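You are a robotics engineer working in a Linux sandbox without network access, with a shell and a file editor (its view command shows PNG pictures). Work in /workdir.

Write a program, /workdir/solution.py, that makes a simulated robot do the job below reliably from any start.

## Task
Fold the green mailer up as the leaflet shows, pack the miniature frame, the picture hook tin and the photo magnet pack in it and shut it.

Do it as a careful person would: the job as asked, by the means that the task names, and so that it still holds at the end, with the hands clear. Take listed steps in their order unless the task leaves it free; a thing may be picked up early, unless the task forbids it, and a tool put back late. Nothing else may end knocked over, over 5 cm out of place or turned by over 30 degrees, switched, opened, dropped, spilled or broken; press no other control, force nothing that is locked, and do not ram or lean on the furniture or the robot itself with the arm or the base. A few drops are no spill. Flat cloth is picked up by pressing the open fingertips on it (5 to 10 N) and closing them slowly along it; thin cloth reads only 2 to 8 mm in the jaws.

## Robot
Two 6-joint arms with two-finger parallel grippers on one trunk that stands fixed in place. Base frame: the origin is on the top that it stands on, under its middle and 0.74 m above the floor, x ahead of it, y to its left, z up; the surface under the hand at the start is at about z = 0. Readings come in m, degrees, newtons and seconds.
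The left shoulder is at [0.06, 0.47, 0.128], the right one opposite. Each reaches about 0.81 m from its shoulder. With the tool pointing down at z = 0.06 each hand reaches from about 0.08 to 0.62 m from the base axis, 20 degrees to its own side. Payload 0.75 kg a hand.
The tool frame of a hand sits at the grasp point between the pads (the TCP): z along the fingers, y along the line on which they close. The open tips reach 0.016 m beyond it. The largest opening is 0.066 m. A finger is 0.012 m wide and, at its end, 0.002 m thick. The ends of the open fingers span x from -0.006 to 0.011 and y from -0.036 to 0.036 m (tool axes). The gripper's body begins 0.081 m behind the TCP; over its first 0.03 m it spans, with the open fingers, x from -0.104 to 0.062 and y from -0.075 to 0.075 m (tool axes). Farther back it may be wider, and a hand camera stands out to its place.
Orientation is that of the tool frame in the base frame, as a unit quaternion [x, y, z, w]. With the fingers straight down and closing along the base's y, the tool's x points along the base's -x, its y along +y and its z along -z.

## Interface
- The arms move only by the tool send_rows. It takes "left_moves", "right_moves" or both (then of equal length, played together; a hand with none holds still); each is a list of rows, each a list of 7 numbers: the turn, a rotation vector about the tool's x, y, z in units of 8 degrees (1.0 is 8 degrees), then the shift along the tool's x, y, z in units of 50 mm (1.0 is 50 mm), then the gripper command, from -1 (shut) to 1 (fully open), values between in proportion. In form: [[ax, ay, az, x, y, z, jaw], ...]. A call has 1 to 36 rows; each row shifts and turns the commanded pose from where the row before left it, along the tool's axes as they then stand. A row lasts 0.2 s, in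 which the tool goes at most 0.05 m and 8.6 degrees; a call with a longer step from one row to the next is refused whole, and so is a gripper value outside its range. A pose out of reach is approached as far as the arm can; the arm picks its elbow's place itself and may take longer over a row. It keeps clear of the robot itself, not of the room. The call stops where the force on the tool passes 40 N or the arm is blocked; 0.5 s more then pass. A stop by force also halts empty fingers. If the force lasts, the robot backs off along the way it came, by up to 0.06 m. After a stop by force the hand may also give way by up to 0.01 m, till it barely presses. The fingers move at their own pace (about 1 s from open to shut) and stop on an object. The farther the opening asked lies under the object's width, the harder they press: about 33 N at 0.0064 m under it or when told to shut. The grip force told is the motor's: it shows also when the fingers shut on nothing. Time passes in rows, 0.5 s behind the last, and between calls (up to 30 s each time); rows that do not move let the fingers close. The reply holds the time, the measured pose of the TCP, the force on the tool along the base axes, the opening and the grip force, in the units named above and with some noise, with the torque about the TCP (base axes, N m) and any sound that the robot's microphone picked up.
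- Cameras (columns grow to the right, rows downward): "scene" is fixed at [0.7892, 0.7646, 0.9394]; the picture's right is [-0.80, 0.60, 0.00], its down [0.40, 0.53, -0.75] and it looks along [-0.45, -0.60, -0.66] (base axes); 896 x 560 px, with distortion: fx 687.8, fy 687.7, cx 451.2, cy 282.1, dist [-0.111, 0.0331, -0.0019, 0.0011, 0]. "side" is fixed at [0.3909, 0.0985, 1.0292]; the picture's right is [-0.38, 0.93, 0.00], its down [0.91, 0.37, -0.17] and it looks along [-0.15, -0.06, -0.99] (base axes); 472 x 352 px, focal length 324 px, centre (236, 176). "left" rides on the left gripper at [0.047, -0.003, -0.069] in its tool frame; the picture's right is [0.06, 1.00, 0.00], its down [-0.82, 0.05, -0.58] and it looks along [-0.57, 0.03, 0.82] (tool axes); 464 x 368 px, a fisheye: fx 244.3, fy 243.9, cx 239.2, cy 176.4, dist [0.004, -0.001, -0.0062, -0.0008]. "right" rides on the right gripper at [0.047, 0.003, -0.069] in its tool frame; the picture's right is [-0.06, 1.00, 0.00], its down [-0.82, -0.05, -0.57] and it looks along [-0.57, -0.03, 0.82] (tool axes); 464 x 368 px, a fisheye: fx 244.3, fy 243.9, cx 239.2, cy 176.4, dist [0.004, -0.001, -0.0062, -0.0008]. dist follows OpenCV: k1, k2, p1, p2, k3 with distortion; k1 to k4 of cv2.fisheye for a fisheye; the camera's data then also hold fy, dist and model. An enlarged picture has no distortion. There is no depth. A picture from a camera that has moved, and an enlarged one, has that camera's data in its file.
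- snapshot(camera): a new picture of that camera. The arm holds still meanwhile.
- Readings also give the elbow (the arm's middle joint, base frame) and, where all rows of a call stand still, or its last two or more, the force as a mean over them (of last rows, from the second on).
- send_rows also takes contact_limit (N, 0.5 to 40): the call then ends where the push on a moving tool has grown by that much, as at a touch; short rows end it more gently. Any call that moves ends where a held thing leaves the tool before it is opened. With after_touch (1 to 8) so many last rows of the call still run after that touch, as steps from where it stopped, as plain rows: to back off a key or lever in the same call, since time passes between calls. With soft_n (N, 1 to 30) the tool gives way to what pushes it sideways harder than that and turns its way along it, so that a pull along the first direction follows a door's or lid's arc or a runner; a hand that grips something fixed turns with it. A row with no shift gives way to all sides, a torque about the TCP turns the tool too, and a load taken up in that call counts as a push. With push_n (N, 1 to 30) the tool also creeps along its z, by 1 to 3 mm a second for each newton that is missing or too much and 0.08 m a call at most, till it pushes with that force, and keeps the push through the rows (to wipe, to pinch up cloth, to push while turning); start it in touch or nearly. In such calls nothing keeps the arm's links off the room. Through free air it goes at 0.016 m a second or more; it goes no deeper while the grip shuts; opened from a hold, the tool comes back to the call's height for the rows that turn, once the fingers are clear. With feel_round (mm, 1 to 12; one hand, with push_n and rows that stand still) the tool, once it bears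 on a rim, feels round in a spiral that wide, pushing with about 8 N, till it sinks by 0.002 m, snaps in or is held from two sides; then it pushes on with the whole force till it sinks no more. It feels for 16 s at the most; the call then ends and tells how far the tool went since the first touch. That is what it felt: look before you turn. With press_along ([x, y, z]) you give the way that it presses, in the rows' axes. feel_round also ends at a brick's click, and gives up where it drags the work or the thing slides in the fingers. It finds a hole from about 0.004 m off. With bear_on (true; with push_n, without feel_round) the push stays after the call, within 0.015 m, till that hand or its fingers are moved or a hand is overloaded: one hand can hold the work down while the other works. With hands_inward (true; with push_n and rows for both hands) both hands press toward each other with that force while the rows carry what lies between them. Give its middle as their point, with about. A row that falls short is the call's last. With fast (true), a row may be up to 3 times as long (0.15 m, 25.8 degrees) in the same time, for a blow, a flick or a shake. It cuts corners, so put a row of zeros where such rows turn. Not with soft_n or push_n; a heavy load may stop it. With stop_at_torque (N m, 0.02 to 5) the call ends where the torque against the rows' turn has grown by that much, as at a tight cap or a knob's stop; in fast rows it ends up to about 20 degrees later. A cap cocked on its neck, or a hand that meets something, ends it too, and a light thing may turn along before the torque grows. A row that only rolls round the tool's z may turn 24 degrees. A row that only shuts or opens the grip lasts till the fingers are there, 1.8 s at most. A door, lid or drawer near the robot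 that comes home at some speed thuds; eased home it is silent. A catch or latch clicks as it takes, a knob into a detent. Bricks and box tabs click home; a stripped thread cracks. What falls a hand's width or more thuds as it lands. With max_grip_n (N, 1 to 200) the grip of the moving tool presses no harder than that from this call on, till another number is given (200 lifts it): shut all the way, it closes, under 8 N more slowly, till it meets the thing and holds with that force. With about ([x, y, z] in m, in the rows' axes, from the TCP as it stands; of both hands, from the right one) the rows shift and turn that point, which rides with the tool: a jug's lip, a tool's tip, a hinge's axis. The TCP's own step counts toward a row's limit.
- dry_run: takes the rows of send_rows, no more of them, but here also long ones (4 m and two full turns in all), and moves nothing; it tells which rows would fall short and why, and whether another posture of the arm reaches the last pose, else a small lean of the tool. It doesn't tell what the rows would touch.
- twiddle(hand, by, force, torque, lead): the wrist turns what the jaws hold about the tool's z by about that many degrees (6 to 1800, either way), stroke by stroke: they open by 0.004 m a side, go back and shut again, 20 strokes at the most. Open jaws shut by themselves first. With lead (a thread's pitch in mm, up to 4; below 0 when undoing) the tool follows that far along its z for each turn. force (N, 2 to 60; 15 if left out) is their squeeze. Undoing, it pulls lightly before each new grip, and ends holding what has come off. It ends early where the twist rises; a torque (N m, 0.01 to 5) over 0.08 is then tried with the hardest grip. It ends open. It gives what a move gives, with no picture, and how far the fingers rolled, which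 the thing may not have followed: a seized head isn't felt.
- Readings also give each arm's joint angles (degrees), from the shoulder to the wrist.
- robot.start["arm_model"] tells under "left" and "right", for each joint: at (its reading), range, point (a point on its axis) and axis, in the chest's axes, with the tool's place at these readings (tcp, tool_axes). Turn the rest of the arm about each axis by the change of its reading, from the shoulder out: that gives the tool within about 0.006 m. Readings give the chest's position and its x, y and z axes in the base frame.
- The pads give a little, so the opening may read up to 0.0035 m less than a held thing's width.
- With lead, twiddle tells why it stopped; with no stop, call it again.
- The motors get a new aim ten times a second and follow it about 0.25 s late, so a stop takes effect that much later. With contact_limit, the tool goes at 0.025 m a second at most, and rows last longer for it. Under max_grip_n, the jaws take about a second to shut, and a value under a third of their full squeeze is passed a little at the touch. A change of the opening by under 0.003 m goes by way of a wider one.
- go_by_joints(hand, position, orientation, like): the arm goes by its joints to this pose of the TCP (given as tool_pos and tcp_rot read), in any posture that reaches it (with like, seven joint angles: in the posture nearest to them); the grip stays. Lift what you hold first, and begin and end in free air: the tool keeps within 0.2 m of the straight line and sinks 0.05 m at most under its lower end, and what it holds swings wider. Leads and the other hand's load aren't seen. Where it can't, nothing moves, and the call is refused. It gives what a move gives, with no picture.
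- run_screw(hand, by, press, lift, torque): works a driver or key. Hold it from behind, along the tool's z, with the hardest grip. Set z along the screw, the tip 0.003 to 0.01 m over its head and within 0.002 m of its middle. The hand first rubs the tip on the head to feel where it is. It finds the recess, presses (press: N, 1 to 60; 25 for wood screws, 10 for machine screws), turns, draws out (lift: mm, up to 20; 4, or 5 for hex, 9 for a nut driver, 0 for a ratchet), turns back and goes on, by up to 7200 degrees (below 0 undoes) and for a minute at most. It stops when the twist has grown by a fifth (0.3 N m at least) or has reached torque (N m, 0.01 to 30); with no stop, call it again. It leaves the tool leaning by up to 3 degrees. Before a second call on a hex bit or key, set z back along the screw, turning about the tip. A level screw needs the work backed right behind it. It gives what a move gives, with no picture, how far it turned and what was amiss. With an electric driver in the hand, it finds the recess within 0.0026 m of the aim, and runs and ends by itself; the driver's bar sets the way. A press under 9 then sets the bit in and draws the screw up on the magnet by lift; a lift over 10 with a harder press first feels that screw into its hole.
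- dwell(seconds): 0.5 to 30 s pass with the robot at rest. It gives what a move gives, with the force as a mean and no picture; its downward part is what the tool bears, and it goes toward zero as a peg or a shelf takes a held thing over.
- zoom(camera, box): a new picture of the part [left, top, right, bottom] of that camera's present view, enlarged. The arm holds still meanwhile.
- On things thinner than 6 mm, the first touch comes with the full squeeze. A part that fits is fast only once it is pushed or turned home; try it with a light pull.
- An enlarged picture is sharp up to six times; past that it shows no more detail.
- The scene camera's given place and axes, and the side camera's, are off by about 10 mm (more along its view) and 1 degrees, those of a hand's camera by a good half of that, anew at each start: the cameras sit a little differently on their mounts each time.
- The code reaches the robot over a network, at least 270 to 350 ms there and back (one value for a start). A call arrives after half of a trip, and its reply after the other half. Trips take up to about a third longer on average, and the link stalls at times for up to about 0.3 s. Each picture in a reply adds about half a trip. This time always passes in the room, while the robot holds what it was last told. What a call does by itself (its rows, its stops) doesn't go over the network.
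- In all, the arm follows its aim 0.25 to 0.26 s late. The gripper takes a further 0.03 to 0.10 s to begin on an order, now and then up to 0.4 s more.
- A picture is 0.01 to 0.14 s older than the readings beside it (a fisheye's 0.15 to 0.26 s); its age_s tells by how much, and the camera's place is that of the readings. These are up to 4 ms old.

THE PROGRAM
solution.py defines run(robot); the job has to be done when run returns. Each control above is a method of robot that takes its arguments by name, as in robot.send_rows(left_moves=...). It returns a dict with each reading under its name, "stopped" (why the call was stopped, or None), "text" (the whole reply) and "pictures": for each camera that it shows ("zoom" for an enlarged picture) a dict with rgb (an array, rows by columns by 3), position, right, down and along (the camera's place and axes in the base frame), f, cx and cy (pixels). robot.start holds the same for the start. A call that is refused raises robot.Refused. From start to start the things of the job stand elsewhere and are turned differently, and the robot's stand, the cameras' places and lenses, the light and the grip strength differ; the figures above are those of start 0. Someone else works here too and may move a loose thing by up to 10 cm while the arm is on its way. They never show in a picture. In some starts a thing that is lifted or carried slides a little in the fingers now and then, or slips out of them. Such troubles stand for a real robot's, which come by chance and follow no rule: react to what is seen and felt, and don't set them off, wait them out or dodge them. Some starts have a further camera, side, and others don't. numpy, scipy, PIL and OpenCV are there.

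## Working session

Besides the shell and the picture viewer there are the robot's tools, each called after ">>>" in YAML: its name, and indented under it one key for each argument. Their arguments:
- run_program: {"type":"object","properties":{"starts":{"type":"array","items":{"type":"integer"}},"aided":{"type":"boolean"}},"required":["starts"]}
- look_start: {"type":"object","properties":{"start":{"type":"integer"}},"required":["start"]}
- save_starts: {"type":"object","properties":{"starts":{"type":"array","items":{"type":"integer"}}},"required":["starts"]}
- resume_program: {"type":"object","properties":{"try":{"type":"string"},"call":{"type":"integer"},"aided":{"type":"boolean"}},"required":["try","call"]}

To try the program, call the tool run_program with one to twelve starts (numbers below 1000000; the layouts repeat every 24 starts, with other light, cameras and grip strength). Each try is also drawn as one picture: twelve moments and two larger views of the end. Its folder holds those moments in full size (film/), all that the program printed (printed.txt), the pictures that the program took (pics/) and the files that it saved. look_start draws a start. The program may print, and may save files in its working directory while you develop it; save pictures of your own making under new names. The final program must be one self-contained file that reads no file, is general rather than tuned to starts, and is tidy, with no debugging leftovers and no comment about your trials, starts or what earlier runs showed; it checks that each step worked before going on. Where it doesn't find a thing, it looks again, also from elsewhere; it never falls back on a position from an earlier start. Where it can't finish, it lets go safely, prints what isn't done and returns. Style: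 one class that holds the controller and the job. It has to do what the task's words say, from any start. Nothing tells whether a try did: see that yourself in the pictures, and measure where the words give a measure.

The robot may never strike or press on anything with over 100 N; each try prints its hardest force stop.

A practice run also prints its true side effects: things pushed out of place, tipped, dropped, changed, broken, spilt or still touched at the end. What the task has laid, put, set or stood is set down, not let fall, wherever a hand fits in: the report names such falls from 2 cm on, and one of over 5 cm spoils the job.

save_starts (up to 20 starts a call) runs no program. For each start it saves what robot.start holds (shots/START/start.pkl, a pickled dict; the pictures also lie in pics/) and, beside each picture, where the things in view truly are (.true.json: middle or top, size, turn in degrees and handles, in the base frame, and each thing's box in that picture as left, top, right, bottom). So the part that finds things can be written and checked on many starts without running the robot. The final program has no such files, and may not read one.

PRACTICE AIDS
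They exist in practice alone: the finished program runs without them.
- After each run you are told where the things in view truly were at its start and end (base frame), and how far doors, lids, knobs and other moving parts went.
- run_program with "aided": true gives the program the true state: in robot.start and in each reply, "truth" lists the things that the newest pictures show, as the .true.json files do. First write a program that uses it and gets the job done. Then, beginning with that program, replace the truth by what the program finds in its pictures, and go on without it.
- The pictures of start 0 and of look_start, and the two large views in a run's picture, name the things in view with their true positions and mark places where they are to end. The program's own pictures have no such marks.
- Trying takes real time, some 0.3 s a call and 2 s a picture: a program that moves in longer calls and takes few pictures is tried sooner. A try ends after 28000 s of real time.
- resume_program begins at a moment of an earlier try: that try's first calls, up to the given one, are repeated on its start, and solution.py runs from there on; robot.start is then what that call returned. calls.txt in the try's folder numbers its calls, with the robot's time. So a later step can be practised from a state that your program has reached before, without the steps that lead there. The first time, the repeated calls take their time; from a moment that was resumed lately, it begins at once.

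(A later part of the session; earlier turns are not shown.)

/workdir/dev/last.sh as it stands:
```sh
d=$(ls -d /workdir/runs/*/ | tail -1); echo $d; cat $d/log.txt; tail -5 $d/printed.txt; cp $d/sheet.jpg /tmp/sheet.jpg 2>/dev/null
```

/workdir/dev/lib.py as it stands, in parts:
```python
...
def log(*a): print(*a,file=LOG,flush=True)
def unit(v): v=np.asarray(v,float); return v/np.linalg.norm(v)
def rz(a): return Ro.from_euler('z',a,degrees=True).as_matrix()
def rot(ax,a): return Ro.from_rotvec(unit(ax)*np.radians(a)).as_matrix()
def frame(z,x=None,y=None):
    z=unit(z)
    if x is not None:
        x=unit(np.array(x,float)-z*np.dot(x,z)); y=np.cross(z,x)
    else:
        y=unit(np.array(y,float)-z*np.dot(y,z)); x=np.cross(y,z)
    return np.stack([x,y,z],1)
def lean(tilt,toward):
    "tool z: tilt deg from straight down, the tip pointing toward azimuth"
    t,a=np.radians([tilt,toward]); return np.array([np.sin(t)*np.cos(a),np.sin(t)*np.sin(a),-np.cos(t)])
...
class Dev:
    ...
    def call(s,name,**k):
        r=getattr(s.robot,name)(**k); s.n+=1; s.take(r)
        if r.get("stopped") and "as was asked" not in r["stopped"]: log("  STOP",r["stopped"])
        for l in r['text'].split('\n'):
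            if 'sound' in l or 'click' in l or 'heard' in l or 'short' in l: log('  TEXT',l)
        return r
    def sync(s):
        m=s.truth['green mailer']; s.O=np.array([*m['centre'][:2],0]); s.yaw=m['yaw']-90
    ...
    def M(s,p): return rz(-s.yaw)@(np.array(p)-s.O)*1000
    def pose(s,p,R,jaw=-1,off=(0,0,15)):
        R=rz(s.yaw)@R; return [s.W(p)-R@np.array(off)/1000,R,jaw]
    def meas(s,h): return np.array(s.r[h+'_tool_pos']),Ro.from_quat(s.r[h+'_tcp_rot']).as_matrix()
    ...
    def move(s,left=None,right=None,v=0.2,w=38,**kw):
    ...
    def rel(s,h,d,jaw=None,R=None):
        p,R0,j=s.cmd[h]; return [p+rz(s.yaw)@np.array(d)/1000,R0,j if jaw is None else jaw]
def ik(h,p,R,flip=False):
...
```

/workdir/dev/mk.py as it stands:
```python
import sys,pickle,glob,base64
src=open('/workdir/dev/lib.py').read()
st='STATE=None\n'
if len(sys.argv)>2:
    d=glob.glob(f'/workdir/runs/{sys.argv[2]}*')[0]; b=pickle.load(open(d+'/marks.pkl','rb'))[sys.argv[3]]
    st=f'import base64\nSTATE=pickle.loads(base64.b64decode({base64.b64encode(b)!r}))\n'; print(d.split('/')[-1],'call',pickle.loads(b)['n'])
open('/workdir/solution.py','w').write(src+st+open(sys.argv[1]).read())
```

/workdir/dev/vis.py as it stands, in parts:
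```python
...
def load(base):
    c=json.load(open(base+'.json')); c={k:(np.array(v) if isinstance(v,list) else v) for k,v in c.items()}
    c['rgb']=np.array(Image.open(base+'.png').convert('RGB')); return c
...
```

>>> run_program:
  starts: [2]
  aided: true

```text
start 2: the program ran to its end; ended at 36 s after 19 calls; force stops 0; side effects: gift mailer is still touched; picture: runs/009_start2/film.png
truly, at the start (base frame, m): green mailer middle [0.241, -0.077, 0.002], turned 94.0 degrees; miniature frame middle [0.311, 0.467, 0.013], turned -179.0 degrees; green mailer inside top [0.237, -0.077, 0.003], turned 94.0 degrees; picture hook tin middle [0.312, 0.382, 0.013], turned -179.0 degrees; photo magnet pack middle [0.313, 0.297, 0.013], turned -179.0 degrees; green mailer left inner wall middle [0.257, -0.282, 0.002], turned to 0.0 degrees (shut 90.0, open 0.0); gift tray middle [0.312, 0.382, 0.006], turned -179.0 degrees; green mailer left wall top middle [0.254, -0.244, 0.002], turned to 0.0 degrees (shut 90.0, open 0.0); green mailer left front ear middle [0.34, -0.185, 0.002], turned to -0.0 degrees (shut 90.0, open 0.0); green mailer left outer wall middle [0.251, -0.206, 0.002], turned to -0.0 degrees (shut 90.0, open 0.0); green mailer left back ear middle [0.159, -0.199, 0.002], turned to 0.0 degrees (shut 90.0, open 0.0)
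truly, at the end (base frame, m): green mailer middle [0.241, -0.071, 0.002], turned 95.0 degrees; miniature frame middle [0.311, 0.467, 0.013], turned -179.0 degrees; green mailer inside top [0.238, -0.072, 0.003], turned 95.0 degrees; picture hook tin middle [0.312, 0.382, 0.013], turned -179.0 degrees; photo magnet pack middle [0.313, 0.297, 0.013], turned -179.0 degrees; green mailer left outer wall middle [0.253, -0.2, 0.002], turned to 0.0 degrees (shut 90.0, open 0.0); green mailer back wall middle [0.15, -0.08, 0.002], turned to 0.0 degrees (shut 90.0, open 0.0); green mailer front wall middle [0.333, -0.063, 0.002], turned to 1.1 degrees (shut 90.0, open 0.0); green mailer left back ear middle [0.162, -0.194, 0.002], turned to 0.0 degrees (shut 90.0, open 0.0); green mailer left front ear middle [0.342, -0.178, 0.002], turned to 0.0 degrees (shut 90.0, open 0.0); green mailer left wall top middle [0.257, -0.238, 0.002], turned to -0.0 degrees (shut 90.0, open 0.0); green mailer right front ear middle [0.321, 0.052, 0.002], turned to -0.0 degrees (shut 90.0, open 0.0); green mailer right outer wall middle [0.23, 0.057, 0.002], turned to 0.1 degrees (shut 90.0, open 0.0); green mailer left inner wall middle [0.261, -0.277, 0.002], turned to -0.0 degrees (shut 90.0, open 0.0); green mailer right back ear middle [0.141, 0.035, 0.002], turned to 0.0 degrees (shut 90.0, open 0.0); green mailer lid middle [0.06, -0.088, 0.002], turned to -0.0 degrees (shut 90.0, open 0.0)
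truly, parts that move: green mailer left inner wall turns from 90 (shut) to 0 (open) degrees: 0 at the start, 0 to 0 on the way, -0 at the end; green mailer left wall top turns from 90 (shut) to 0 (open) degrees: 0 at the start, 0 to 0 on the way, -0 at the end; green mailer left front ear turns from 90 (shut) to 0 (open) degrees: -0 at the start, -0 to -0 on the way, 0 at the end; green mailer left outer wall turns from 90 (shut) to 0 (open) degrees: -0 at the start, -0 to -0 on the way, 0 at the end; green mailer left back ear turns from 90 (shut) to 0 (open) degrees: 0 at the start, 0 to 0 on the way, 0 at the end; green mailer front wall turns from 90 (shut) to 0 (open) degrees: 0 at the start, 0 to 2.1 on the way, 1.1 at the end; green mailer back wall turns from 90 (shut) to 0 (open) degrees: -0 at the start, -0 to -0 on the way, 0 at the end; green mailer right front ear turns from 90 (shut) to 0 (open) degrees: -0 at the start, -0 to -0 on the way, -0 at the end
```

```bash
bash /workdir/dev/last.sh
```

```text
/workdir/runs/009_start2/
[1] hover: L tip[151,40,12] err[3,0,0] F[0,-1,2] w0 | R tip[-7,-31,8] err[3,-1,0] F[1,2,3] w0 | box [0, 0, 2] 0 0 | 
  bear: chest axes: [[1.0, 0.0, 0.0001], [0.0, 1.0, -0.0001], [-0.0001, 0.0001, 1.0]]
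[2] hold: L tip[151,40,10] err[3,0,-2] F[0,0,2] w0 | R tip[-4,-26,3] err[6,4,-5] F[-3,-4,18] w0 | box [2, 5, 2] 0 0 | 
[3] down: L tip[150,41,-3] err[2,1,0] F[0,2,7] w0 | R tip[-4,-26,3] err[6,4,-5] F[-2,-4,18] w0 | box [2, 5, 2] 0 0 | 
MARK down 3
[4] slide: L tip[150,42,-3] err[15,2,0] F[10,-13,5] w0 | R tip[-4,-26,3] err[6,4,-5] F[-1,-5,18] w0 | box [2, 5, 2] 0 0 | 
[5] slide: L tip[146,46,-3] err[22,6,0] F[11,-12,5] w0 | R tip[-4,-26,3] err[6,4,-5] F[-1,-3,18] w0 | box [2, 5, 2] 0 0 | 
   look slid 
[7] lift 20: L tip[140,54,3] err[18,14,-20] F[7,-4,-4] w0 | R tip[-5,-25,3] err[5,5,-5] F[-3,-5,17] w0 | box [0, 5, 2] 1 0 | fw=2
   look lift 20 fw=1
[9] lift 45: L tip[110,43,28] err[2,3,-18] F[7,-13,-2] w0 | R tip[-5,-25,3] err[5,5,-5] F[-3,-5,18] w0 | box [0, 5, 2] 1 0 | fw=1
   look lift 45 fw=1
[11] lift 70: L tip[87,43,42] err[2,3,-18] F[6,-14,-2] w0 | R tip[-5,-25,3] err[5,5,-5] F[-3,-4,18] w0 | box [0, 6, 2] 1 0 | fw=1
   look lift 70 fw=1
[13] lift 95: L tip[59,44,47] err[2,4,-17] F[5,-13,-1] w0 | R tip[-5,-25,3] err[5,5,-5] F[-3,-4,19] w0 | box [0, 6, 2] 1 0 | fw=1
   look lift 95 fw=1
MARK up 14
[15] off: L tip[59,44,93] err[2,4,-21] F[1,-3,-4] w0 | R tip[-5,-25,3] err[5,5,-5] F[-4,-3,18] w0 | box [0, 6, 2] 1 0 | fw=1
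[16] wait: L tip[59,43,96] err[2,3,-19] F[1,-1,-4] w0 | R tip[-4,-25,3] err[6,5,-5] F[-3,-3,18] w0 | box [0, 6, 2] 1 0 | fw=1
[17] wait: L tip[59,42,97] err[2,2,-17] F[0,-3,-3] w0 | R tip[-4,-25,3] err[6,5,-5] F[-3,-4,17] w0 | box [0, 6, 2] 1 0 | fw=1
[18] wait: L tip[59,42,100] err[2,2,-14] F[2,-3,-2] w0 | R tip[-4,-25,3] err[6,5,-5] F[-2,-4,17] w0 | box [0, 6, 2] 1 0 | fw=1
   look off fw=1
```

View /tmp/sheet.jpg

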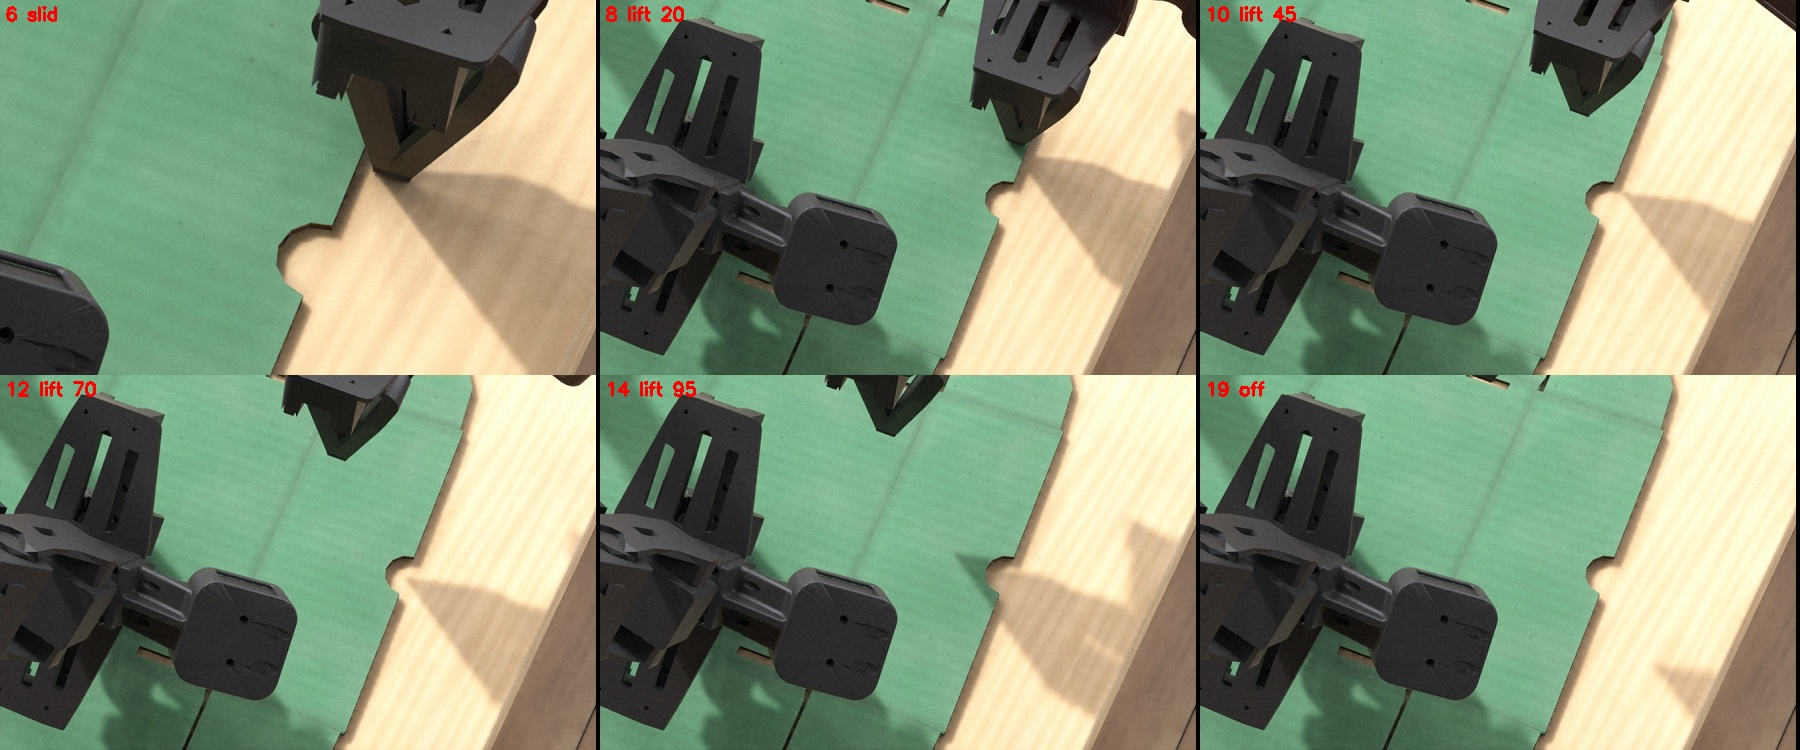

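```bash
cd /workdir; cat >> dev/lib.py <<'E'
def _js(s,h,tag):
    q=np.delete(np.array(s.r[h+'_joint angles']),2); c=s.cmd[h]; qc=ik(h,c[0],c[1]); qm=ik(h,*s.meas(h))
    log(f"{tag:10s} t{s.r['time']:.1f} q",np.round(q).astype(int).tolist(),'dq',np.round(qm-qc,1).tolist(),'dp',np.round((s.meas(h)[0]-c[0])*1000).astype(int).tolist(),'F',np.round(s.r[h+'_force']).astype(int).tolist())
Dev.js=_js
E
cat > dev/e4.py <<'E'
def run(robot):
    s=Dev(robot); h='left'
    R=frame(lean(15,-90),x=(-1,0,0))
    def go(tag,p,v=0.06): s.move(left=[s.pose(p,R)],v=v); s.js(h,tag)
    go('far',(388,-26,60),0.2)
    for i in range(1,4): go('dn10',(388,-26,60-10*i))
    for i in range(2,-2,-1): go('up10',(388,-26,60-10*i))
    go('in',(330,-26,70)); go('in',(270,-26,70)); go('out',(330,-26,70)); go('out',(388,-26,70)); go('up fast',(388,-26,150),0.2)
    s.call('dwell',seconds=3); s.js(h,'wait')
    go('dn',(388,-26,12),0.2); go('dn',(388,-26,-3))
    s.call('dwell',seconds=3); s.js(h,'wait')
    go('up',(388,-26,30)); go('up',(388,-26,60))
    go('dn',(388,-26,-3)); go('slide',(375,-26,-3)); go('slide',(364,-26,-3))
    go('up',(364,-26,30)); go('up',(364,-26,60)); go('up',(364,-26,150),0.2); go('dn',(364,-26,60),0.2); go('up',(364,-26,150),0.2)
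E
python3 dev/mk.py dev/e4.py
```

```text
(no output)
```

>>> run_program:
  starts: [2]

```text
start 2: the program ran to its end; ended at 44 s after 27 calls; force stops 0; side effects: none; picture: runs/010_start2/film.png
truly, at the start (base frame, m): green mailer middle [0.241, -0.077, 0.002], turned 94.0 degrees; miniature frame middle [0.311, 0.467, 0.013], turned -179.0 degrees; green mailer inside top [0.237, -0.077, 0.003], turned 94.0 degrees; picture hook tin middle [0.312, 0.382, 0.013], turned -179.0 degrees; photo magnet pack middle [0.313, 0.297, 0.013], turned -179.0 degrees; green mailer left inner wall middle [0.257, -0.282, 0.002], turned to 0.0 degrees (shut 90.0, open 0.0); gift tray middle [0.312, 0.382, 0.006], turned -179.0 degrees; green mailer left wall top middle [0.254, -0.244, 0.002], turned to 0.0 degrees (shut 90.0, open 0.0); green mailer left front ear middle [0.34, -0.185, 0.002], turned to -0.0 degrees (shut 90.0, open 0.0); green mailer left outer wall middle [0.251, -0.206, 0.002], turned to -0.0 degrees (shut 90.0, open 0.0); green mailer left back ear middle [0.159, -0.199, 0.002], turned to 0.0 degrees (shut 90.0, open 0.0)
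truly, at the end (base frame, m): green mailer middle [0.228, -0.078, 0.002], turned 95.0 degrees; miniature frame middle [0.311, 0.467, 0.013], turned -179.0 degrees; green mailer inside top [0.224, -0.079, 0.003], turned 95.0 degrees; picture hook tin middle [0.312, 0.382, 0.013], turned -179.0 degrees; photo magnet pack middle [0.313, 0.297, 0.013], turned -179.0 degrees; green mailer front wall middle [0.319, -0.07, 0.002], turned to -0.0 degrees (shut 90.0, open 0.0); green mailer right front ear middle [0.308, 0.045, 0.002], turned to 0.0 degrees (shut 90.0, open 0.0); green mailer left front ear middle [0.329, -0.185, 0.002], turned to 0.0 degrees (shut 90.0, open 0.0); green mailer right outer wall middle [0.216, 0.05, 0.002], turned to -0.0 degrees (shut 90.0, open 0.0); green mailer right wall top middle [0.212, 0.089, 0.002], turned to 0.0 degrees (shut 90.0, open 0.0); green mailer left outer wall middle [0.24, -0.207, 0.002], turned to 0.0 degrees (shut 90.0, open 0.0); green mailer right inner wall middle [0.209, 0.127, 0.002], turned to 0.0 degrees (shut 90.0, open 0.0); green mailer back wall middle [0.136, -0.087, 0.002], turned to 0.0 degrees (shut 90.0, open 0.0); green mailer right back ear middle [0.127, 0.028, 0.002], turned to 0.0 degrees (shut 90.0, open 0.0); green mailer left wall top middle [0.244, -0.246, 0.002], turned to 0.0 degrees (shut 90.0, open 0.0); green mailer left inner wall middle [0.247, -0.284, 0.002], turned to -0.0 degrees (shut 90.0, open 0.0)
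truly, parts that move: green mailer left inner wall turns from 90 (shut) to 0 (open) degrees: 0 at the start, 0 to 0 on the way, -0 at the end; green mailer left wall top turns from 90 (shut) to 0 (open) degrees: 0 at the start, 0 to 0 on the way, 0 at the end; green mailer left front ear turns from 90 (shut) to 0 (open) degrees: -0 at the start, -0 to -0 on the way, 0 at the end; green mailer left outer wall turns from 90 (shut) to 0 (open) degrees: -0 at the start, -0 to -0 on the way, 0 at the end; green mailer left back ear turns from 90 (shut) to 0 (open) degrees: 0 at the start, 0 to 0 on the way, 0 at the end; green mailer front wall turns from 90 (shut) to 0 (open) degrees: 0 at the start, 0 to 0 on the way, -0 at the end; green mailer right front ear turns from 90 (shut) to 0 (open) degrees: -0 at the start, -0 to -0 on the way, 0 at the end; green mailer right outer wall turns from 90 (shut) to 0 (open) degrees: -0 at the start, -0 to -0 on the way, -0 at the end
```

```bash
bash /workdir/dev/last.sh | sed 's/, /,/g'
```

```text
/workdir/runs/010_start2/
far        t3.6 q [54,44,53,8,72,51] dq [0.2,0.2,0.4,-1.1,0.3,0.3] dp [-1,3,-5] F [-8,10,-2]
dn10       t4.7 q [53,45,53,8,71,51] dq [0.1,0.4,-1.0,-0.9,0.8,0.3] dp [2,1,0] F [0,0,3]
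dn10       t5.7 q [53,45,54,9,69,51] dq [0.0,0.5,-1.0,-0.9,0.8,0.2] dp [3,1,0] F [0,-1,2]
dn10       t6.7 q [53,46,55,9,68,51] dq [0.1,0.4,-1.0,-1.0,0.8,0.5] dp [3,1,1] F [1,0,4]
up10       t7.7 q [53,46,55,9,69,51] dq [0.0,1.0,-0.3,-0.9,0.4,0.2] dp [1,3,-9] F [-5,8,-2]
up10       t8.8 q [53,46,54,9,70,51] dq [0.0,1.5,-0.1,-0.7,0.3,0.1] dp [0,3,-15] F [-1,2,-3]
up10       t9.8 q [53,46,53,9,72,51] dq [0.0,1.9,-0.0,-0.7,0.4,0.1] dp [0,4,-20] F [0,0,-4]
up10       t10.8 q [53,46,52,9,73,52] dq [0.0,2.2,0.3,-0.7,0.2,-0.0] dp [-1,4,-24] F [2,-2,-5]
in         t12.7 q [58,38,66,8,66,56] dq [-0.1,2.0,-0.3,-0.7,0.6,0.1] dp [2,4,-18] F [8,-12,-2]
in         t14.5 q [65,31,76,7,61,62] dq [0.1,1.7,-0.0,-0.8,0.3,0.2] dp [1,3,-17] F [5,-12,-1]
out        t16.3 q [59,36,67,7,66,56] dq [0.2,0.0,0.7,-1.1,-0.1,0.6] dp [0,3,-5] F [-6,9,0]
out        t18.1 q [54,44,52,8,73,52] dq [0.2,-0.3,1.1,-1.0,-0.2,0.4] dp [-1,4,-4] F [-9,11,-2]
up fast    t19.4 q [54,45,35,8,89,54] dq [0.2,-0.8,2.4,-0.7,-1.1,-0.2] dp [-1,2,-6] F [-9,12,-4]
wait       t23.2 q [54,45,34,8,89,54] dq [0.2,-0.6,1.8,-0.8,-0.6,-0.1] dp [-1,3,-5] F [-8,11,-4]
dn         t24.8 q [53,47,57,9,65,50] dq [0.0,0.3,-0.6,-0.9,0.6,0.3] dp [2,1,0] F [0,0,3]
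dn         t26.0 q [53,48,58,9,63,50] dq [0.0,0.2,-0.6,-1.0,0.7,0.5] dp [2,2,1] F [0,0,4]
wait       t29.9 q [53,48,58,9,63,50] dq [-0.0,0.1,-0.4,-0.9,0.5,0.4] dp [2,2,0] F [0,0,5]
up         t31.3 q [53,47,56,9,67,51] dq [-0.0,2.1,0.3,-0.8,0.2,0.2] dp [-1,6,-23] F [2,-3,-6]
up         t32.7 q [53,46,53,9,72,51] dq [-0.0,2.1,0.2,-0.7,0.1,0.2] dp [0,4,-23] F [2,-1,-4]
dn         t34.7 q [53,47,58,9,63,50] dq [-0.1,0.0,-0.3,-1.0,0.6,0.4] dp [2,2,1] F [0,0,3]
slide      t35.9 q [53,46,61,9,61,51] dq [-1.1,0.8,-1.5,-0.7,0.2,0.4] dp [15,4,0] F [11,-12,4]
slide      t37.0 q [54,45,64,9,59,52] dq [-1.8,0.7,-1.4,-0.9,0.1,0.5] dp [20,8,0] F [11,-11,5]
up         t38.4 q [55,44,63,9,64,52] dq [-0.0,2.0,0.3,-0.7,0.0,0.2] dp [-1,6,-22] F [2,-2,-6]
up         t39.8 q [55,42,60,8,68,53] dq [-0.0,2.0,0.3,-0.7,0.2,0.1] dp [-1,5,-23] F [1,-3,-6]
up         t41.2 q [55,42,43,8,85,56] dq [0.0,2.0,0.1,-0.7,0.1,0.1] dp [2,1,-21] F [2,-3,-4]
dn         t42.7 q [55,41,58,8,69,53] dq [0.0,0.5,-0.8,-1.1,0.7,0.5] dp [3,2,-2] F [1,-2,3]
up         t44.1 q [55,42,43,8,85,56] dq [0.1,2.0,-0.6,-0.8,0.7,0.2] dp [2,1,-17] F [1,0,-3]
```

```bash
cd /workdir; cat > dev/e5.py <<'E'
def run(robot):
    s=Dev(robot); s.sync(); rng=np.random.default_rng(int(abs(s.O[0])*1e4)); D=[]
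    O,yaw=s.O.copy(),s.yaw; s.O=np.zeros(3); s.yaw=0
    home={'left':s.pose((330,400,230),frame((0,0,-1),x=(-1,0,0))),'right':s.pose((330,-400,230),frame((0,0,-1),x=(-1,0,0)))}
    s.move(left=[home['left']],right=[home['right']])
    for h,sg in(('left',1),('right',-1)):
        k=0
        while k<14:
            p=np.array([rng.uniform(200,380),sg*rng.uniform(-50,150),rng.uniform(70,170)])
            z=lean(rng.uniform(0,40),-90*sg+rng.uniform(-70,70)); a=rng.choice([180,180,90*sg,0,0])+rng.uniform(-25,25)
            R=frame(z,x=rz(a)@[1,0,0]); g=s.pose(p,R,1); q=ik(h,g[0],g[1])
            if q is None or q[1]>62 or q[2]<25 or abs(q[4])<20 or abs(q[3])>100 or abs(q[5])>160: continue
            q0=ik(h,*s.cmd[h][:2])
            if abs(q[5]-q0[5])>150: continue
            k+=1
            for j in range(4):
                if j:
                    g=s.rel(h,unit(rng.normal(size=3))*rng.uniform(15,35)); g[1]=rot(rng.normal(size=3),rng.uniform(0,10))@g[1]; g[0][2]=max(g[0][2],0.08)
                    if ik(h,g[0],g[1]) is None: continue
                c0=s.cmd[h]; m0=s.meas(h); r=s.move(**{h:[g]},v=0.06 if j else 0.2)
                d=dict(h=h,c0=c0,c1=g,m0=m0,m1=s.meas(h),q=s.r[h+'_joint angles'],F=s.r[h+'_force'],j=j,stop=r['stopped'],text=r['text'])
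                if j in(0,3): d['pic']=s.call('snapshot',camera=h)['pictures'][h]
                D.append(d)
        s.move(**{h:[s.rel(h,(0,0,80)),home[h]]})
    pickle.dump(dict(D=D,O=O,yaw=yaw),open('id.pkl','wb'))
E
python3 dev/mk.py dev/e5.py
```

```text
(no output)
```

>>> run_program:
  starts: [2,4,16]
  aided: true

```text
start 2: the program ran to its end; ended at 228 s after 171 calls; force stops 1, the hardest at 40 N; side effects: none; picture: runs/011_start2/film.png
truly, at the start (base frame, m): green mailer middle [0.241, -0.077, 0.002], turned 94.0 degrees; miniature frame middle [0.311, 0.467, 0.013], turned -179.0 degrees; green mailer inside top [0.237, -0.077, 0.003], turned 94.0 degrees; picture hook tin middle [0.312, 0.382, 0.013], turned -179.0 degrees; photo magnet pack middle [0.313, 0.297, 0.013], turned -179.0 degrees; green mailer left inner wall middle [0.257, -0.282, 0.002], turned to 0.0 degrees (shut 90.0, open 0.0); gift tray middle [0.312, 0.382, 0.006], turned -179.0 degrees; green mailer left wall top middle [0.254, -0.244, 0.002], turned to 0.0 degrees (shut 90.0, open 0.0); green mailer left front ear middle [0.34, -0.185, 0.002], turned to -0.0 degrees (shut 90.0, open 0.0); green mailer left outer wall middle [0.251, -0.206, 0.002], turned to -0.0 degrees (shut 90.0, open 0.0); green mailer left back ear middle [0.159, -0.199, 0.002], turned to 0.0 degrees (shut 90.0, open 0.0)
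truly, at the end (base frame, m): green mailer middle [0.241, -0.077, 0.002], turned 94.0 degrees; miniature frame middle [0.311, 0.467, 0.013], turned -179.0 degrees; green mailer inside top [0.237, -0.077, 0.003], turned 94.0 degrees; picture hook tin middle [0.312, 0.382, 0.013], turned -179.0 degrees; photo magnet pack middle [0.313, 0.297, 0.013], turned -179.0 degrees; green mailer right front ear middle [0.322, 0.045, 0.002], turned to -0.0 degrees (shut 90.0, open 0.0); green mailer right outer wall middle [0.231, 0.052, 0.002], turned to -0.0 degrees (shut 90.0, open 0.0); green mailer right back ear middle [0.141, 0.031, 0.002], turned to 0.0 degrees (shut 90.0, open 0.0); green mailer back wall middle [0.149, -0.084, 0.002], turned to -0.0 degrees (shut 90.0, open 0.0); green mailer right wall top middle [0.228, 0.09, 0.002], turned to 0.0 degrees (shut 90.0, open 0.0); green mailer right inner wall middle [0.225, 0.129, 0.002], turned to 0.0 degrees (shut 90.0, open 0.0); green mailer front wall middle [0.332, -0.07, 0.002], turned to 0.0 degrees (shut 90.0, open 0.0); green mailer right lid wing middle [0.051, 0.017, 0.002], turned to 0.0 degrees (shut 90.0, open 0.0); green mailer lid middle [0.059, -0.091, 0.002], turned to -0.0 degrees (shut 90.0, open 0.0); green mailer left back ear middle [0.159, -0.199, 0.002], turned to 0.0 degrees (shut 90.0, open 0.0); green mailer left outer wall middle [0.251, -0.206, 0.002], turned to -0.0 degrees (shut 90.0, open 0.0)
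truly, parts that move: green mailer left inner wall turns from 90 (shut) to 0 (open) degrees: 0 at the start, 0 to 0 on the way, 0 at the end; green mailer left wall top turns from 90 (shut) to 0 (open) degrees: 0 at the start, 0 to 0 on the way, 0 at the end; green mailer left front ear turns from 90 (shut) to 0 (open) degrees: -0 at the start, -0 to -0 on the way, -0 at the end; green mailer left outer wall turns from 90 (shut) to 0 (open) degrees: -0 at the start, -0 to -0 on the way, -0 at the end; green mailer left back ear turns from 90 (shut) to 0 (open) degrees: 0 at the start, 0 to 0 on the way, 0 at the end; green mailer right inner wall turns from 90 (shut) to 0 (open) degrees: 0 at the start, 0 to 0 on the way, 0 at the end; green mailer right wall top turns from 90 (shut) to 0 (open) degrees: 0 at the start, 0 to 0 on the way, 0 at the end; green mailer front wall turns from 90 (shut) to 0 (open) degrees: 0 at the start, 0 to 0 on the way, 0 at the end

start 4: the program ran to its end; ended at 222 s after 170 calls; force stops 0; side effects: none; picture: runs/011_start4/film.png
truly, at the start (base frame, m): green mailer middle [0.32, -0.036, 0.002], turned 77.0 degrees; miniature frame middle [0.004, 0.314, 0.013], turned -93.0 degrees; green mailer inside top [0.316, -0.035, 0.003], turned 77.0 degrees; picture hook tin middle [0.089, 0.31, 0.013], turned -93.0 degrees; photo magnet pack middle [0.174, 0.306, 0.013], turned -93.0 degrees; green mailer left inner wall middle [0.274, -0.237, 0.002], turned to 0.0 degrees (shut 90.0, open 0.0); green mailer left wall top middle [0.283, -0.199, 0.002], turned to 0.0 degrees (shut 90.0, open 0.0); green mailer left front ear middle [0.383, -0.168, 0.002], turned to -0.0 degrees (shut 90.0, open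 0.0); green mailer left outer wall middle [0.291, -0.161, 0.002], turned to -0.0 degrees (shut 90.0, open 0.0); gift tray middle [0.089, 0.31, 0.006], turned -93.0 degrees; green mailer right inner wall middle [0.366, 0.165, 0.002], turned to 0.0 degrees (shut 90.0, open 0.0); green mailer left back ear middle [0.206, -0.128, 0.002], turned to 0.0 degrees (shut 90.0, open 0.0); green mailer right wall top middle [0.357, 0.128, 0.002], turned to 0.0 degrees (shut 90.0, open 0.0)
truly, at the end (base frame, m): green mailer middle [0.32, -0.036, 0.002], turned 77.0 degrees; miniature frame middle [0.004, 0.314, 0.013], turned -93.0 degrees; green mailer inside top [0.316, -0.035, 0.003], turned 77.0 degrees; picture hook tin middle [0.089, 0.31, 0.013], turned -93.0 degrees; photo magnet pack middle [0.174, 0.306, 0.013], turned -93.0 degrees; green mailer left inner wall middle [0.274, -0.237, 0.002], turned to 0.0 degrees (shut 90.0, open 0.0); green mailer left wall top middle [0.283, -0.199, 0.002], turned to 0.0 degrees (shut 90.0, open 0.0); green mailer left front ear middle [0.383, -0.168, 0.002], turned to -0.0 degrees (shut 90.0, open 0.0); green mailer right inner wall middle [0.366, 0.165, 0.002], turned to 0.0 degrees (shut 90.0, open 0.0); green mailer left outer wall middle [0.291, -0.161, 0.002], turned to -0.0 degrees (shut 90.0, open 0.0); gift tray middle [0.089, 0.31, 0.006], turned -93.0 degrees; green mailer right wall top middle [0.357, 0.128, 0.002], turned to 0.0 degrees (shut 90.0, open 0.0); green mailer left back ear middle [0.206, -0.128, 0.002], turned to 0.0 degrees (shut 90.0, open 0.0); green mailer right outer wall middle [0.348, 0.09, 0.002], turned to -0.0 degrees (shut 90.0, open 0.0); green mailer right back ear middle [0.257, 0.097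, 0.002], turned to 0.0 degrees (shut 90.0, open 0.0); green mailer right lid wing middle [0.166, 0.11, 0.002], turned to 0.0 degrees (shut 90.0, open 0.0)
truly, parts that move: green mailer left inner wall turns from 90 (shut) to 0 (open) degrees: 0 at the start, 0 to 0 on the way, 0 at the end; green mailer left wall top turns from 90 (shut) to 0 (open) degrees: 0 at the start, 0 to 0 on the way, 0 at the end; green mailer left front ear turns from 90 (shut) to 0 (open) degrees: -0 at the start, -0 to -0 on the way, -0 at the end; green mailer left outer wall turns from 90 (shut) to 0 (open) degrees: -0 at the start, -0 to -0 on the way, -0 at the end; green mailer right inner wall turns from 90 (shut) to 0 (open) degrees: 0 at the start, 0 to 0 on the way, 0 at the end; green mailer left back ear turns from 90 (shut) to 0 (open) degrees: 0 at the start, 0 to 0 on the way, 0 at the end; green mailer right wall top turns from 90 (shut) to 0 (open) degrees: 0 at the start, 0 to 0 on the way, 0 at the end; green mailer right outer wall turns from 90 (shut) to 0 (open) degrees: -0 at the start, -0 to -0 on the way, -0 at the end

start 16: the program ran to its end; ended at 227 s after 171 calls; force stops 0; side effects: none; picture: runs/011_start16/film.png
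truly, at the start (base frame, m): green mailer middle [0.246, -0.076, 0.002], turned 67.0 degrees; miniature frame middle [0.013, 0.308, 0.013], turned -92.0 degrees; green mailer inside top [0.243, -0.074, 0.003], turned 67.0 degrees; picture hook tin middle [0.098, 0.305, 0.013], turned -92.0 degrees; photo magnet pack middle [0.183, 0.301, 0.013], turned -92.0 degrees; green mailer left front ear middle [0.285, -0.217, 0.002], turned to -0.0 degrees (shut 90.0, open 0.0); green mailer left inner wall middle [0.166, -0.266, 0.002], turned to 0.0 degrees (shut 90.0, open 0.0); green mailer right inner wall middle [0.327, 0.114, 0.002], turned to 0.0 degrees (shut 90.0, open 0.0); gift tray middle [0.098, 0.305, 0.006], turned -92.0 degrees; green mailer left wall top middle [0.181, -0.231, 0.002], turned to 0.0 degrees (shut 90.0, open 0.0); green mailer right wall top middle [0.312, 0.079, 0.002], turned to 0.0 degrees (shut 90.0, open 0.0); green mailer left outer wall middle [0.196, -0.195, 0.002], turned to -0.0 degrees (shut 90.0, open 0.0); green mailer right back ear middle [0.208, 0.065, 0.002], turned to 0.0 degrees (shut 90.0, open 0.0); green mailer right outer wall middle [0.297, 0.043, 0.002], turned to -0.0 degrees (shut 90.0, open 0.0); green mailer right lid wing middle [0.121, 0.095, 0.002], turned to 0.0 degrees (shut 90.0, open 0.0); green mailer front wall middle [0.331, -0.112, 0.002], turned to 0.0 degrees (shut 90.0, open 0.0)
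truly, at the end (base frame, m): green mailer middle [0.246, -0.076, 0.002], turned 67.0 degrees; miniature frame middle [0.013, 0.308, 0.013], turned -92.0 degrees; green mailer inside top [0.243, -0.074, 0.003], turned 67.0 degrees; picture hook tin middle [0.098, 0.305, 0.013], turned -92.0 degrees; photo magnet pack middle [0.183, 0.301, 0.013], turned -92.0 degrees; green mailer left front ear middle [0.285, -0.217, 0.002], turned to -0.0 degrees (shut 90.0, open 0.0); green mailer left inner wall middle [0.166, -0.266, 0.002], turned to 0.0 degrees (shut 90.0, open 0.0); green mailer left wall top middle [0.181, -0.231, 0.002], turned to 0.0 degrees (shut 90.0, open 0.0); gift tray middle [0.098, 0.305, 0.006], turned -92.0 degrees; green mailer left outer wall middle [0.196, -0.195, 0.002], turned to -0.0 degrees (shut 90.0, open 0.0); green mailer right inner wall middle [0.327, 0.114, 0.002], turned to 0.0 degrees (shut 90.0, open 0.0); green mailer front wall middle [0.331, -0.112, 0.002], turned to 0.0 degrees (shut 90.0, open 0.0); green mailer right wall top middle [0.312, 0.079, 0.002], turned to 0.0 degrees (shut 90.0, open 0.0); green mailer left back ear middle [0.118, -0.147, 0.002], turned to 0.0 degrees (shut 90.0, open 0.0); green mailer right back ear middle [0.208, 0.065, 0.002], turned to 0.0 degrees (shut 90.0, open 0.0); green mailer right outer wall middle [0.297, 0.043, 0.002], turned to -0.0 degrees (shut 90.0, open 0.0)
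truly, parts that move: green mailer left front ear turns from 90 (shut) to 0 (open) degrees: -0 at the start, -0 to -0 on the way, -0 at the end; green mailer left inner wall turns from 90 (shut) to 0 (open) degrees: 0 at the start, 0 to 0 on the way, 0 at the end; green mailer right inner wall turns from 90 (shut) to 0 (open) degrees: 0 at the start, 0 to 0 on the way, 0 at the end; green mailer left wall top turns from 90 (shut) to 0 (open) degrees: 0 at the start, 0 to 0 on the way, 0 at the end; green mailer right wall top turns from 90 (shut) to 0 (open) degrees: 0 at the start, 0 to 0 on the way, 0 at the end; green mailer left outer wall turns from 90 (shut) to 0 (open) degrees: -0 at the start, -0 to -0 on the way, -0 at the end; green mailer right back ear turns from 90 (shut) to 0 (open) degrees: 0 at the start, 0 to 0 on the way, 0 at the end; green mailer right outer wall turns from 90 (shut) to 0 (open) degrees: -0 at the start, -0 to -0 on the way, -0 at the end
```

```bash
cd /workdir; ls runs | tail -3; for d in $(ls -d runs/*/ | tail -3); do ls $d | tr '\n' ' '; cat $d/log.txt | cut -c1-200 | head -5; done
```

```text
011_start16
011_start2
011_start4
calls.txt film film.png id.pkl log.txt pics printed.txt solution.py calls.txt film film.png id.pkl log.txt pics printed.txt solution.py   TEXT left hand out of reach, approached as far as the arm can: row 6 (row 6: joint 6 at its end (1 is at the shoulder); short by 0.009 m and 4.0 degrees)
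  STOP stopped in row 14 (right hand): the arm was blocked (hand on the other arm); the commanded pose is now the measured one
  STOP stopped in row 5 (right hand): the force on the tool passed its limit at 40 N (the readings are from after the stop); the commanded pose is now the measured one
calls.txt film film.png id.pkl log.txt pics printed.txt solution.py 
```

```bash
cd /workdir; cat runs/011_start2/log.txt | wc -l; cat > dev/fric.py <<'E'
import os; os.chdir('/tmp')
exec(open('/workdir/dev/lib.py').read())
np.set_printoptions(precision=2,suppress=True,linewidth=200)
def levers(q):
    a=np.radians(q[1]+11.3); f=np.radians(q[1]+q[2]); 
    z=(Ro.from_euler('y',f)*Ro.from_euler('z',q[3],degrees=True)*Ro.from_euler('y',q[4],degrees=True)).as_matrix()[:,2]
    return np.sin(a),np.sin(f),z[0],z[1]
for st in(2,4,16):
  Z=pickle.load(open(f'/workdir/runs/011_start{st}/id.pkl','rb'))
  for h in('left','right'):
    rows=[]
    for d in Z['D']:
        if d['h']!=h: continue
        if d['stop'] or 'short' in d['text']: break
        q1=ik(h,*d['c1'][:2]); qm=ik(h,*d['m1']); q0=ik(h,*d['m0'])
        if q1 is None or qm is None or q0 is None: continue
        qe=ik(h,d['c1'][0]*0.8+d['c0'][0]*0.2,Slerp([0,1],Ro.from_matrix([d['c0'][1],d['c1'][1]]))(0.8).as_matrix())
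        rows.append((qm-q1,qm-q0,q1-qe,levers(qm),d['j']))
    if len(rows)<10: continue
    E=np.array([r[0] for r in rows]);M=np.array([r[1] for r in rows]);V=np.array([r[2] for r in rows]);L=np.array([r[3] for r in rows]);J=np.array([r[4] for r in rows])
    print(st,h,len(rows))
    for j in range(6):
        o=''
        for sg in(1,-1):
            k=(M[:,j]*sg>0.7)&(V[:,j]*sg>0.1)&(J>0)
            o+=f'  dir{sg:+d} n={k.sum():2d} {E[k,j].mean():5.2f}±{E[k,j].std():.2f}'
            if j==1 and k.sum()>3:
                A=np.c_[np.ones(k.sum()),L[k,0]]; c=np.linalg.lstsq(A,E[k,j],rcond=None)[0]; o+=f' fit{c} {np.std(A@c-E[k,j]):.2f}'
        print('  j',j+1,o)
E
python3 dev/fric.py
```

```text
3
2 left 56
  j 1   dir+1 n=14  0.08±0.16  dir-1 n=18  0.22±0.14
  j 2   dir+1 n= 9 -0.08±0.14 fit[-0.14  0.11] 0.14  dir-1 n=19  1.23±0.27 fit[0.85 1.19] 0.10
  j 3   dir+1 n=18 -0.06±0.38  dir-1 n=14  0.63±0.34
  j 4   dir+1 n=20 -1.07±0.30  dir-1 n=12 -0.72±0.33
  j 5   dir+1 n=16 -0.17±0.29  dir-1 n=18  0.22±0.25
  j 6   dir+1 n=20  0.07±0.40  dir-1 n=19  0.39±0.30
2 right 48
  j 1   dir+1 n=15 -0.11±0.14  dir-1 n=12  0.19±0.18
  j 2   dir+1 n=19  0.06±0.17 fit[-0.05  0.21] 0.17  dir-1 n=11  1.59±0.20 fit[1.18 0.82] 0.15
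  j 3   dir+1 n=17 -0.33±0.30  dir-1 n=15  0.57±0.36
  j 4   dir+1 n=11 -1.29±0.23  dir-1 n=16 -0.75±0.28
  j 5   dir+1 n=22 -0.13±0.27  dir-1 n=14  0.22±0.25
  j 6   dir+1 n=14  0.20±0.30  dir-1 n=16  0.66±0.28
4 left 56
  j 1   dir+1 n=20 -0.13±0.18  dir-1 n=12  0.11±0.16
  j 2   dir+1 n=19  0.21±0.17 fit[-0.04  0.43] 0.15  dir-1 n=16  1.73±0.45 fit[1.02 1.55] 0.20
  j 3   dir+1 n=19 -0.60±0.26  dir-1 n=17  0.47±0.37
  j 4   dir+1 n=11 -1.14±0.24  dir-1 n=18 -0.51±0.18
  j 5   dir+1 n=21 -0.02±0.23  dir-1 n=18  0.46±0.26
  j 6   dir+1 n=19 -0.18±0.27  dir-1 n=14  0.24±0.20
4 right 55
  j 1   dir+1 n=10  0.09±0.16  dir-1 n=15  0.28±0.13
  j 2   dir+1 n=17 -0.03±0.28 fit[-0.62  1.03] 0.22  dir-1 n=15  1.53±0.47 fit[0.58 1.95] 0.25
  j 3   dir+1 n=12 -0.38±0.47  dir-1 n=23  0.78±0.38
  j 4   dir+1 n=20 -1.25±0.27  dir-1 n=13 -0.71±0.18
  j 5   dir+1 n=28 -0.34±0.30  dir-1 n=11  0.38±0.26
  j 6   dir+1 n=13  0.13±0.15  dir-1 n=21  0.58±0.36
16 left 56
  j 1   dir+1 n=18 -0.09±0.11  dir-1 n=16  0.18±0.13
  j 2   dir+1 n=18 -0.07±0.15 fit[-0.26  0.39] 0.14  dir-1 n=10  1.27±0.26 fit[0.7  1.72] 0.17
  j 3   dir+1 n=10 -0.64±0.18  dir-1 n=26  0.18±0.21
  j 4   dir+1 n=14 -0.91±0.39  dir-1 n=20 -0.32±0.23
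  j 5   dir+1 n=22  0.21±0.22  dir-1 n=14  0.57±0.24
  j 6   dir+1 n=20  0.20±0.25  dir-1 n=16  0.84±0.42
16 right 56
  j 1   dir+1 n=20 -0.03±0.14  dir-1 n=15  0.17±0.12
  j 2   dir+1 n=11  0.02±0.20 fit[-0.19  0.42] 0.19  dir-1 n=20  1.47±0.33 fit[0.95 1.36] 0.14
  j 3   dir+1 n=20 -0.31±0.33  dir-1 n=12  0.74±0.26
  j 4   dir+1 n=13 -1.36±0.26  dir-1 n=17 -0.73±0.23
  j 5   dir+1 n=16 -0.19±0.33  dir-1 n=21  0.26±0.26
  j 6   dir+1 n=21  0.33±0.38  dir-1 n=13  0.71±0.38
```

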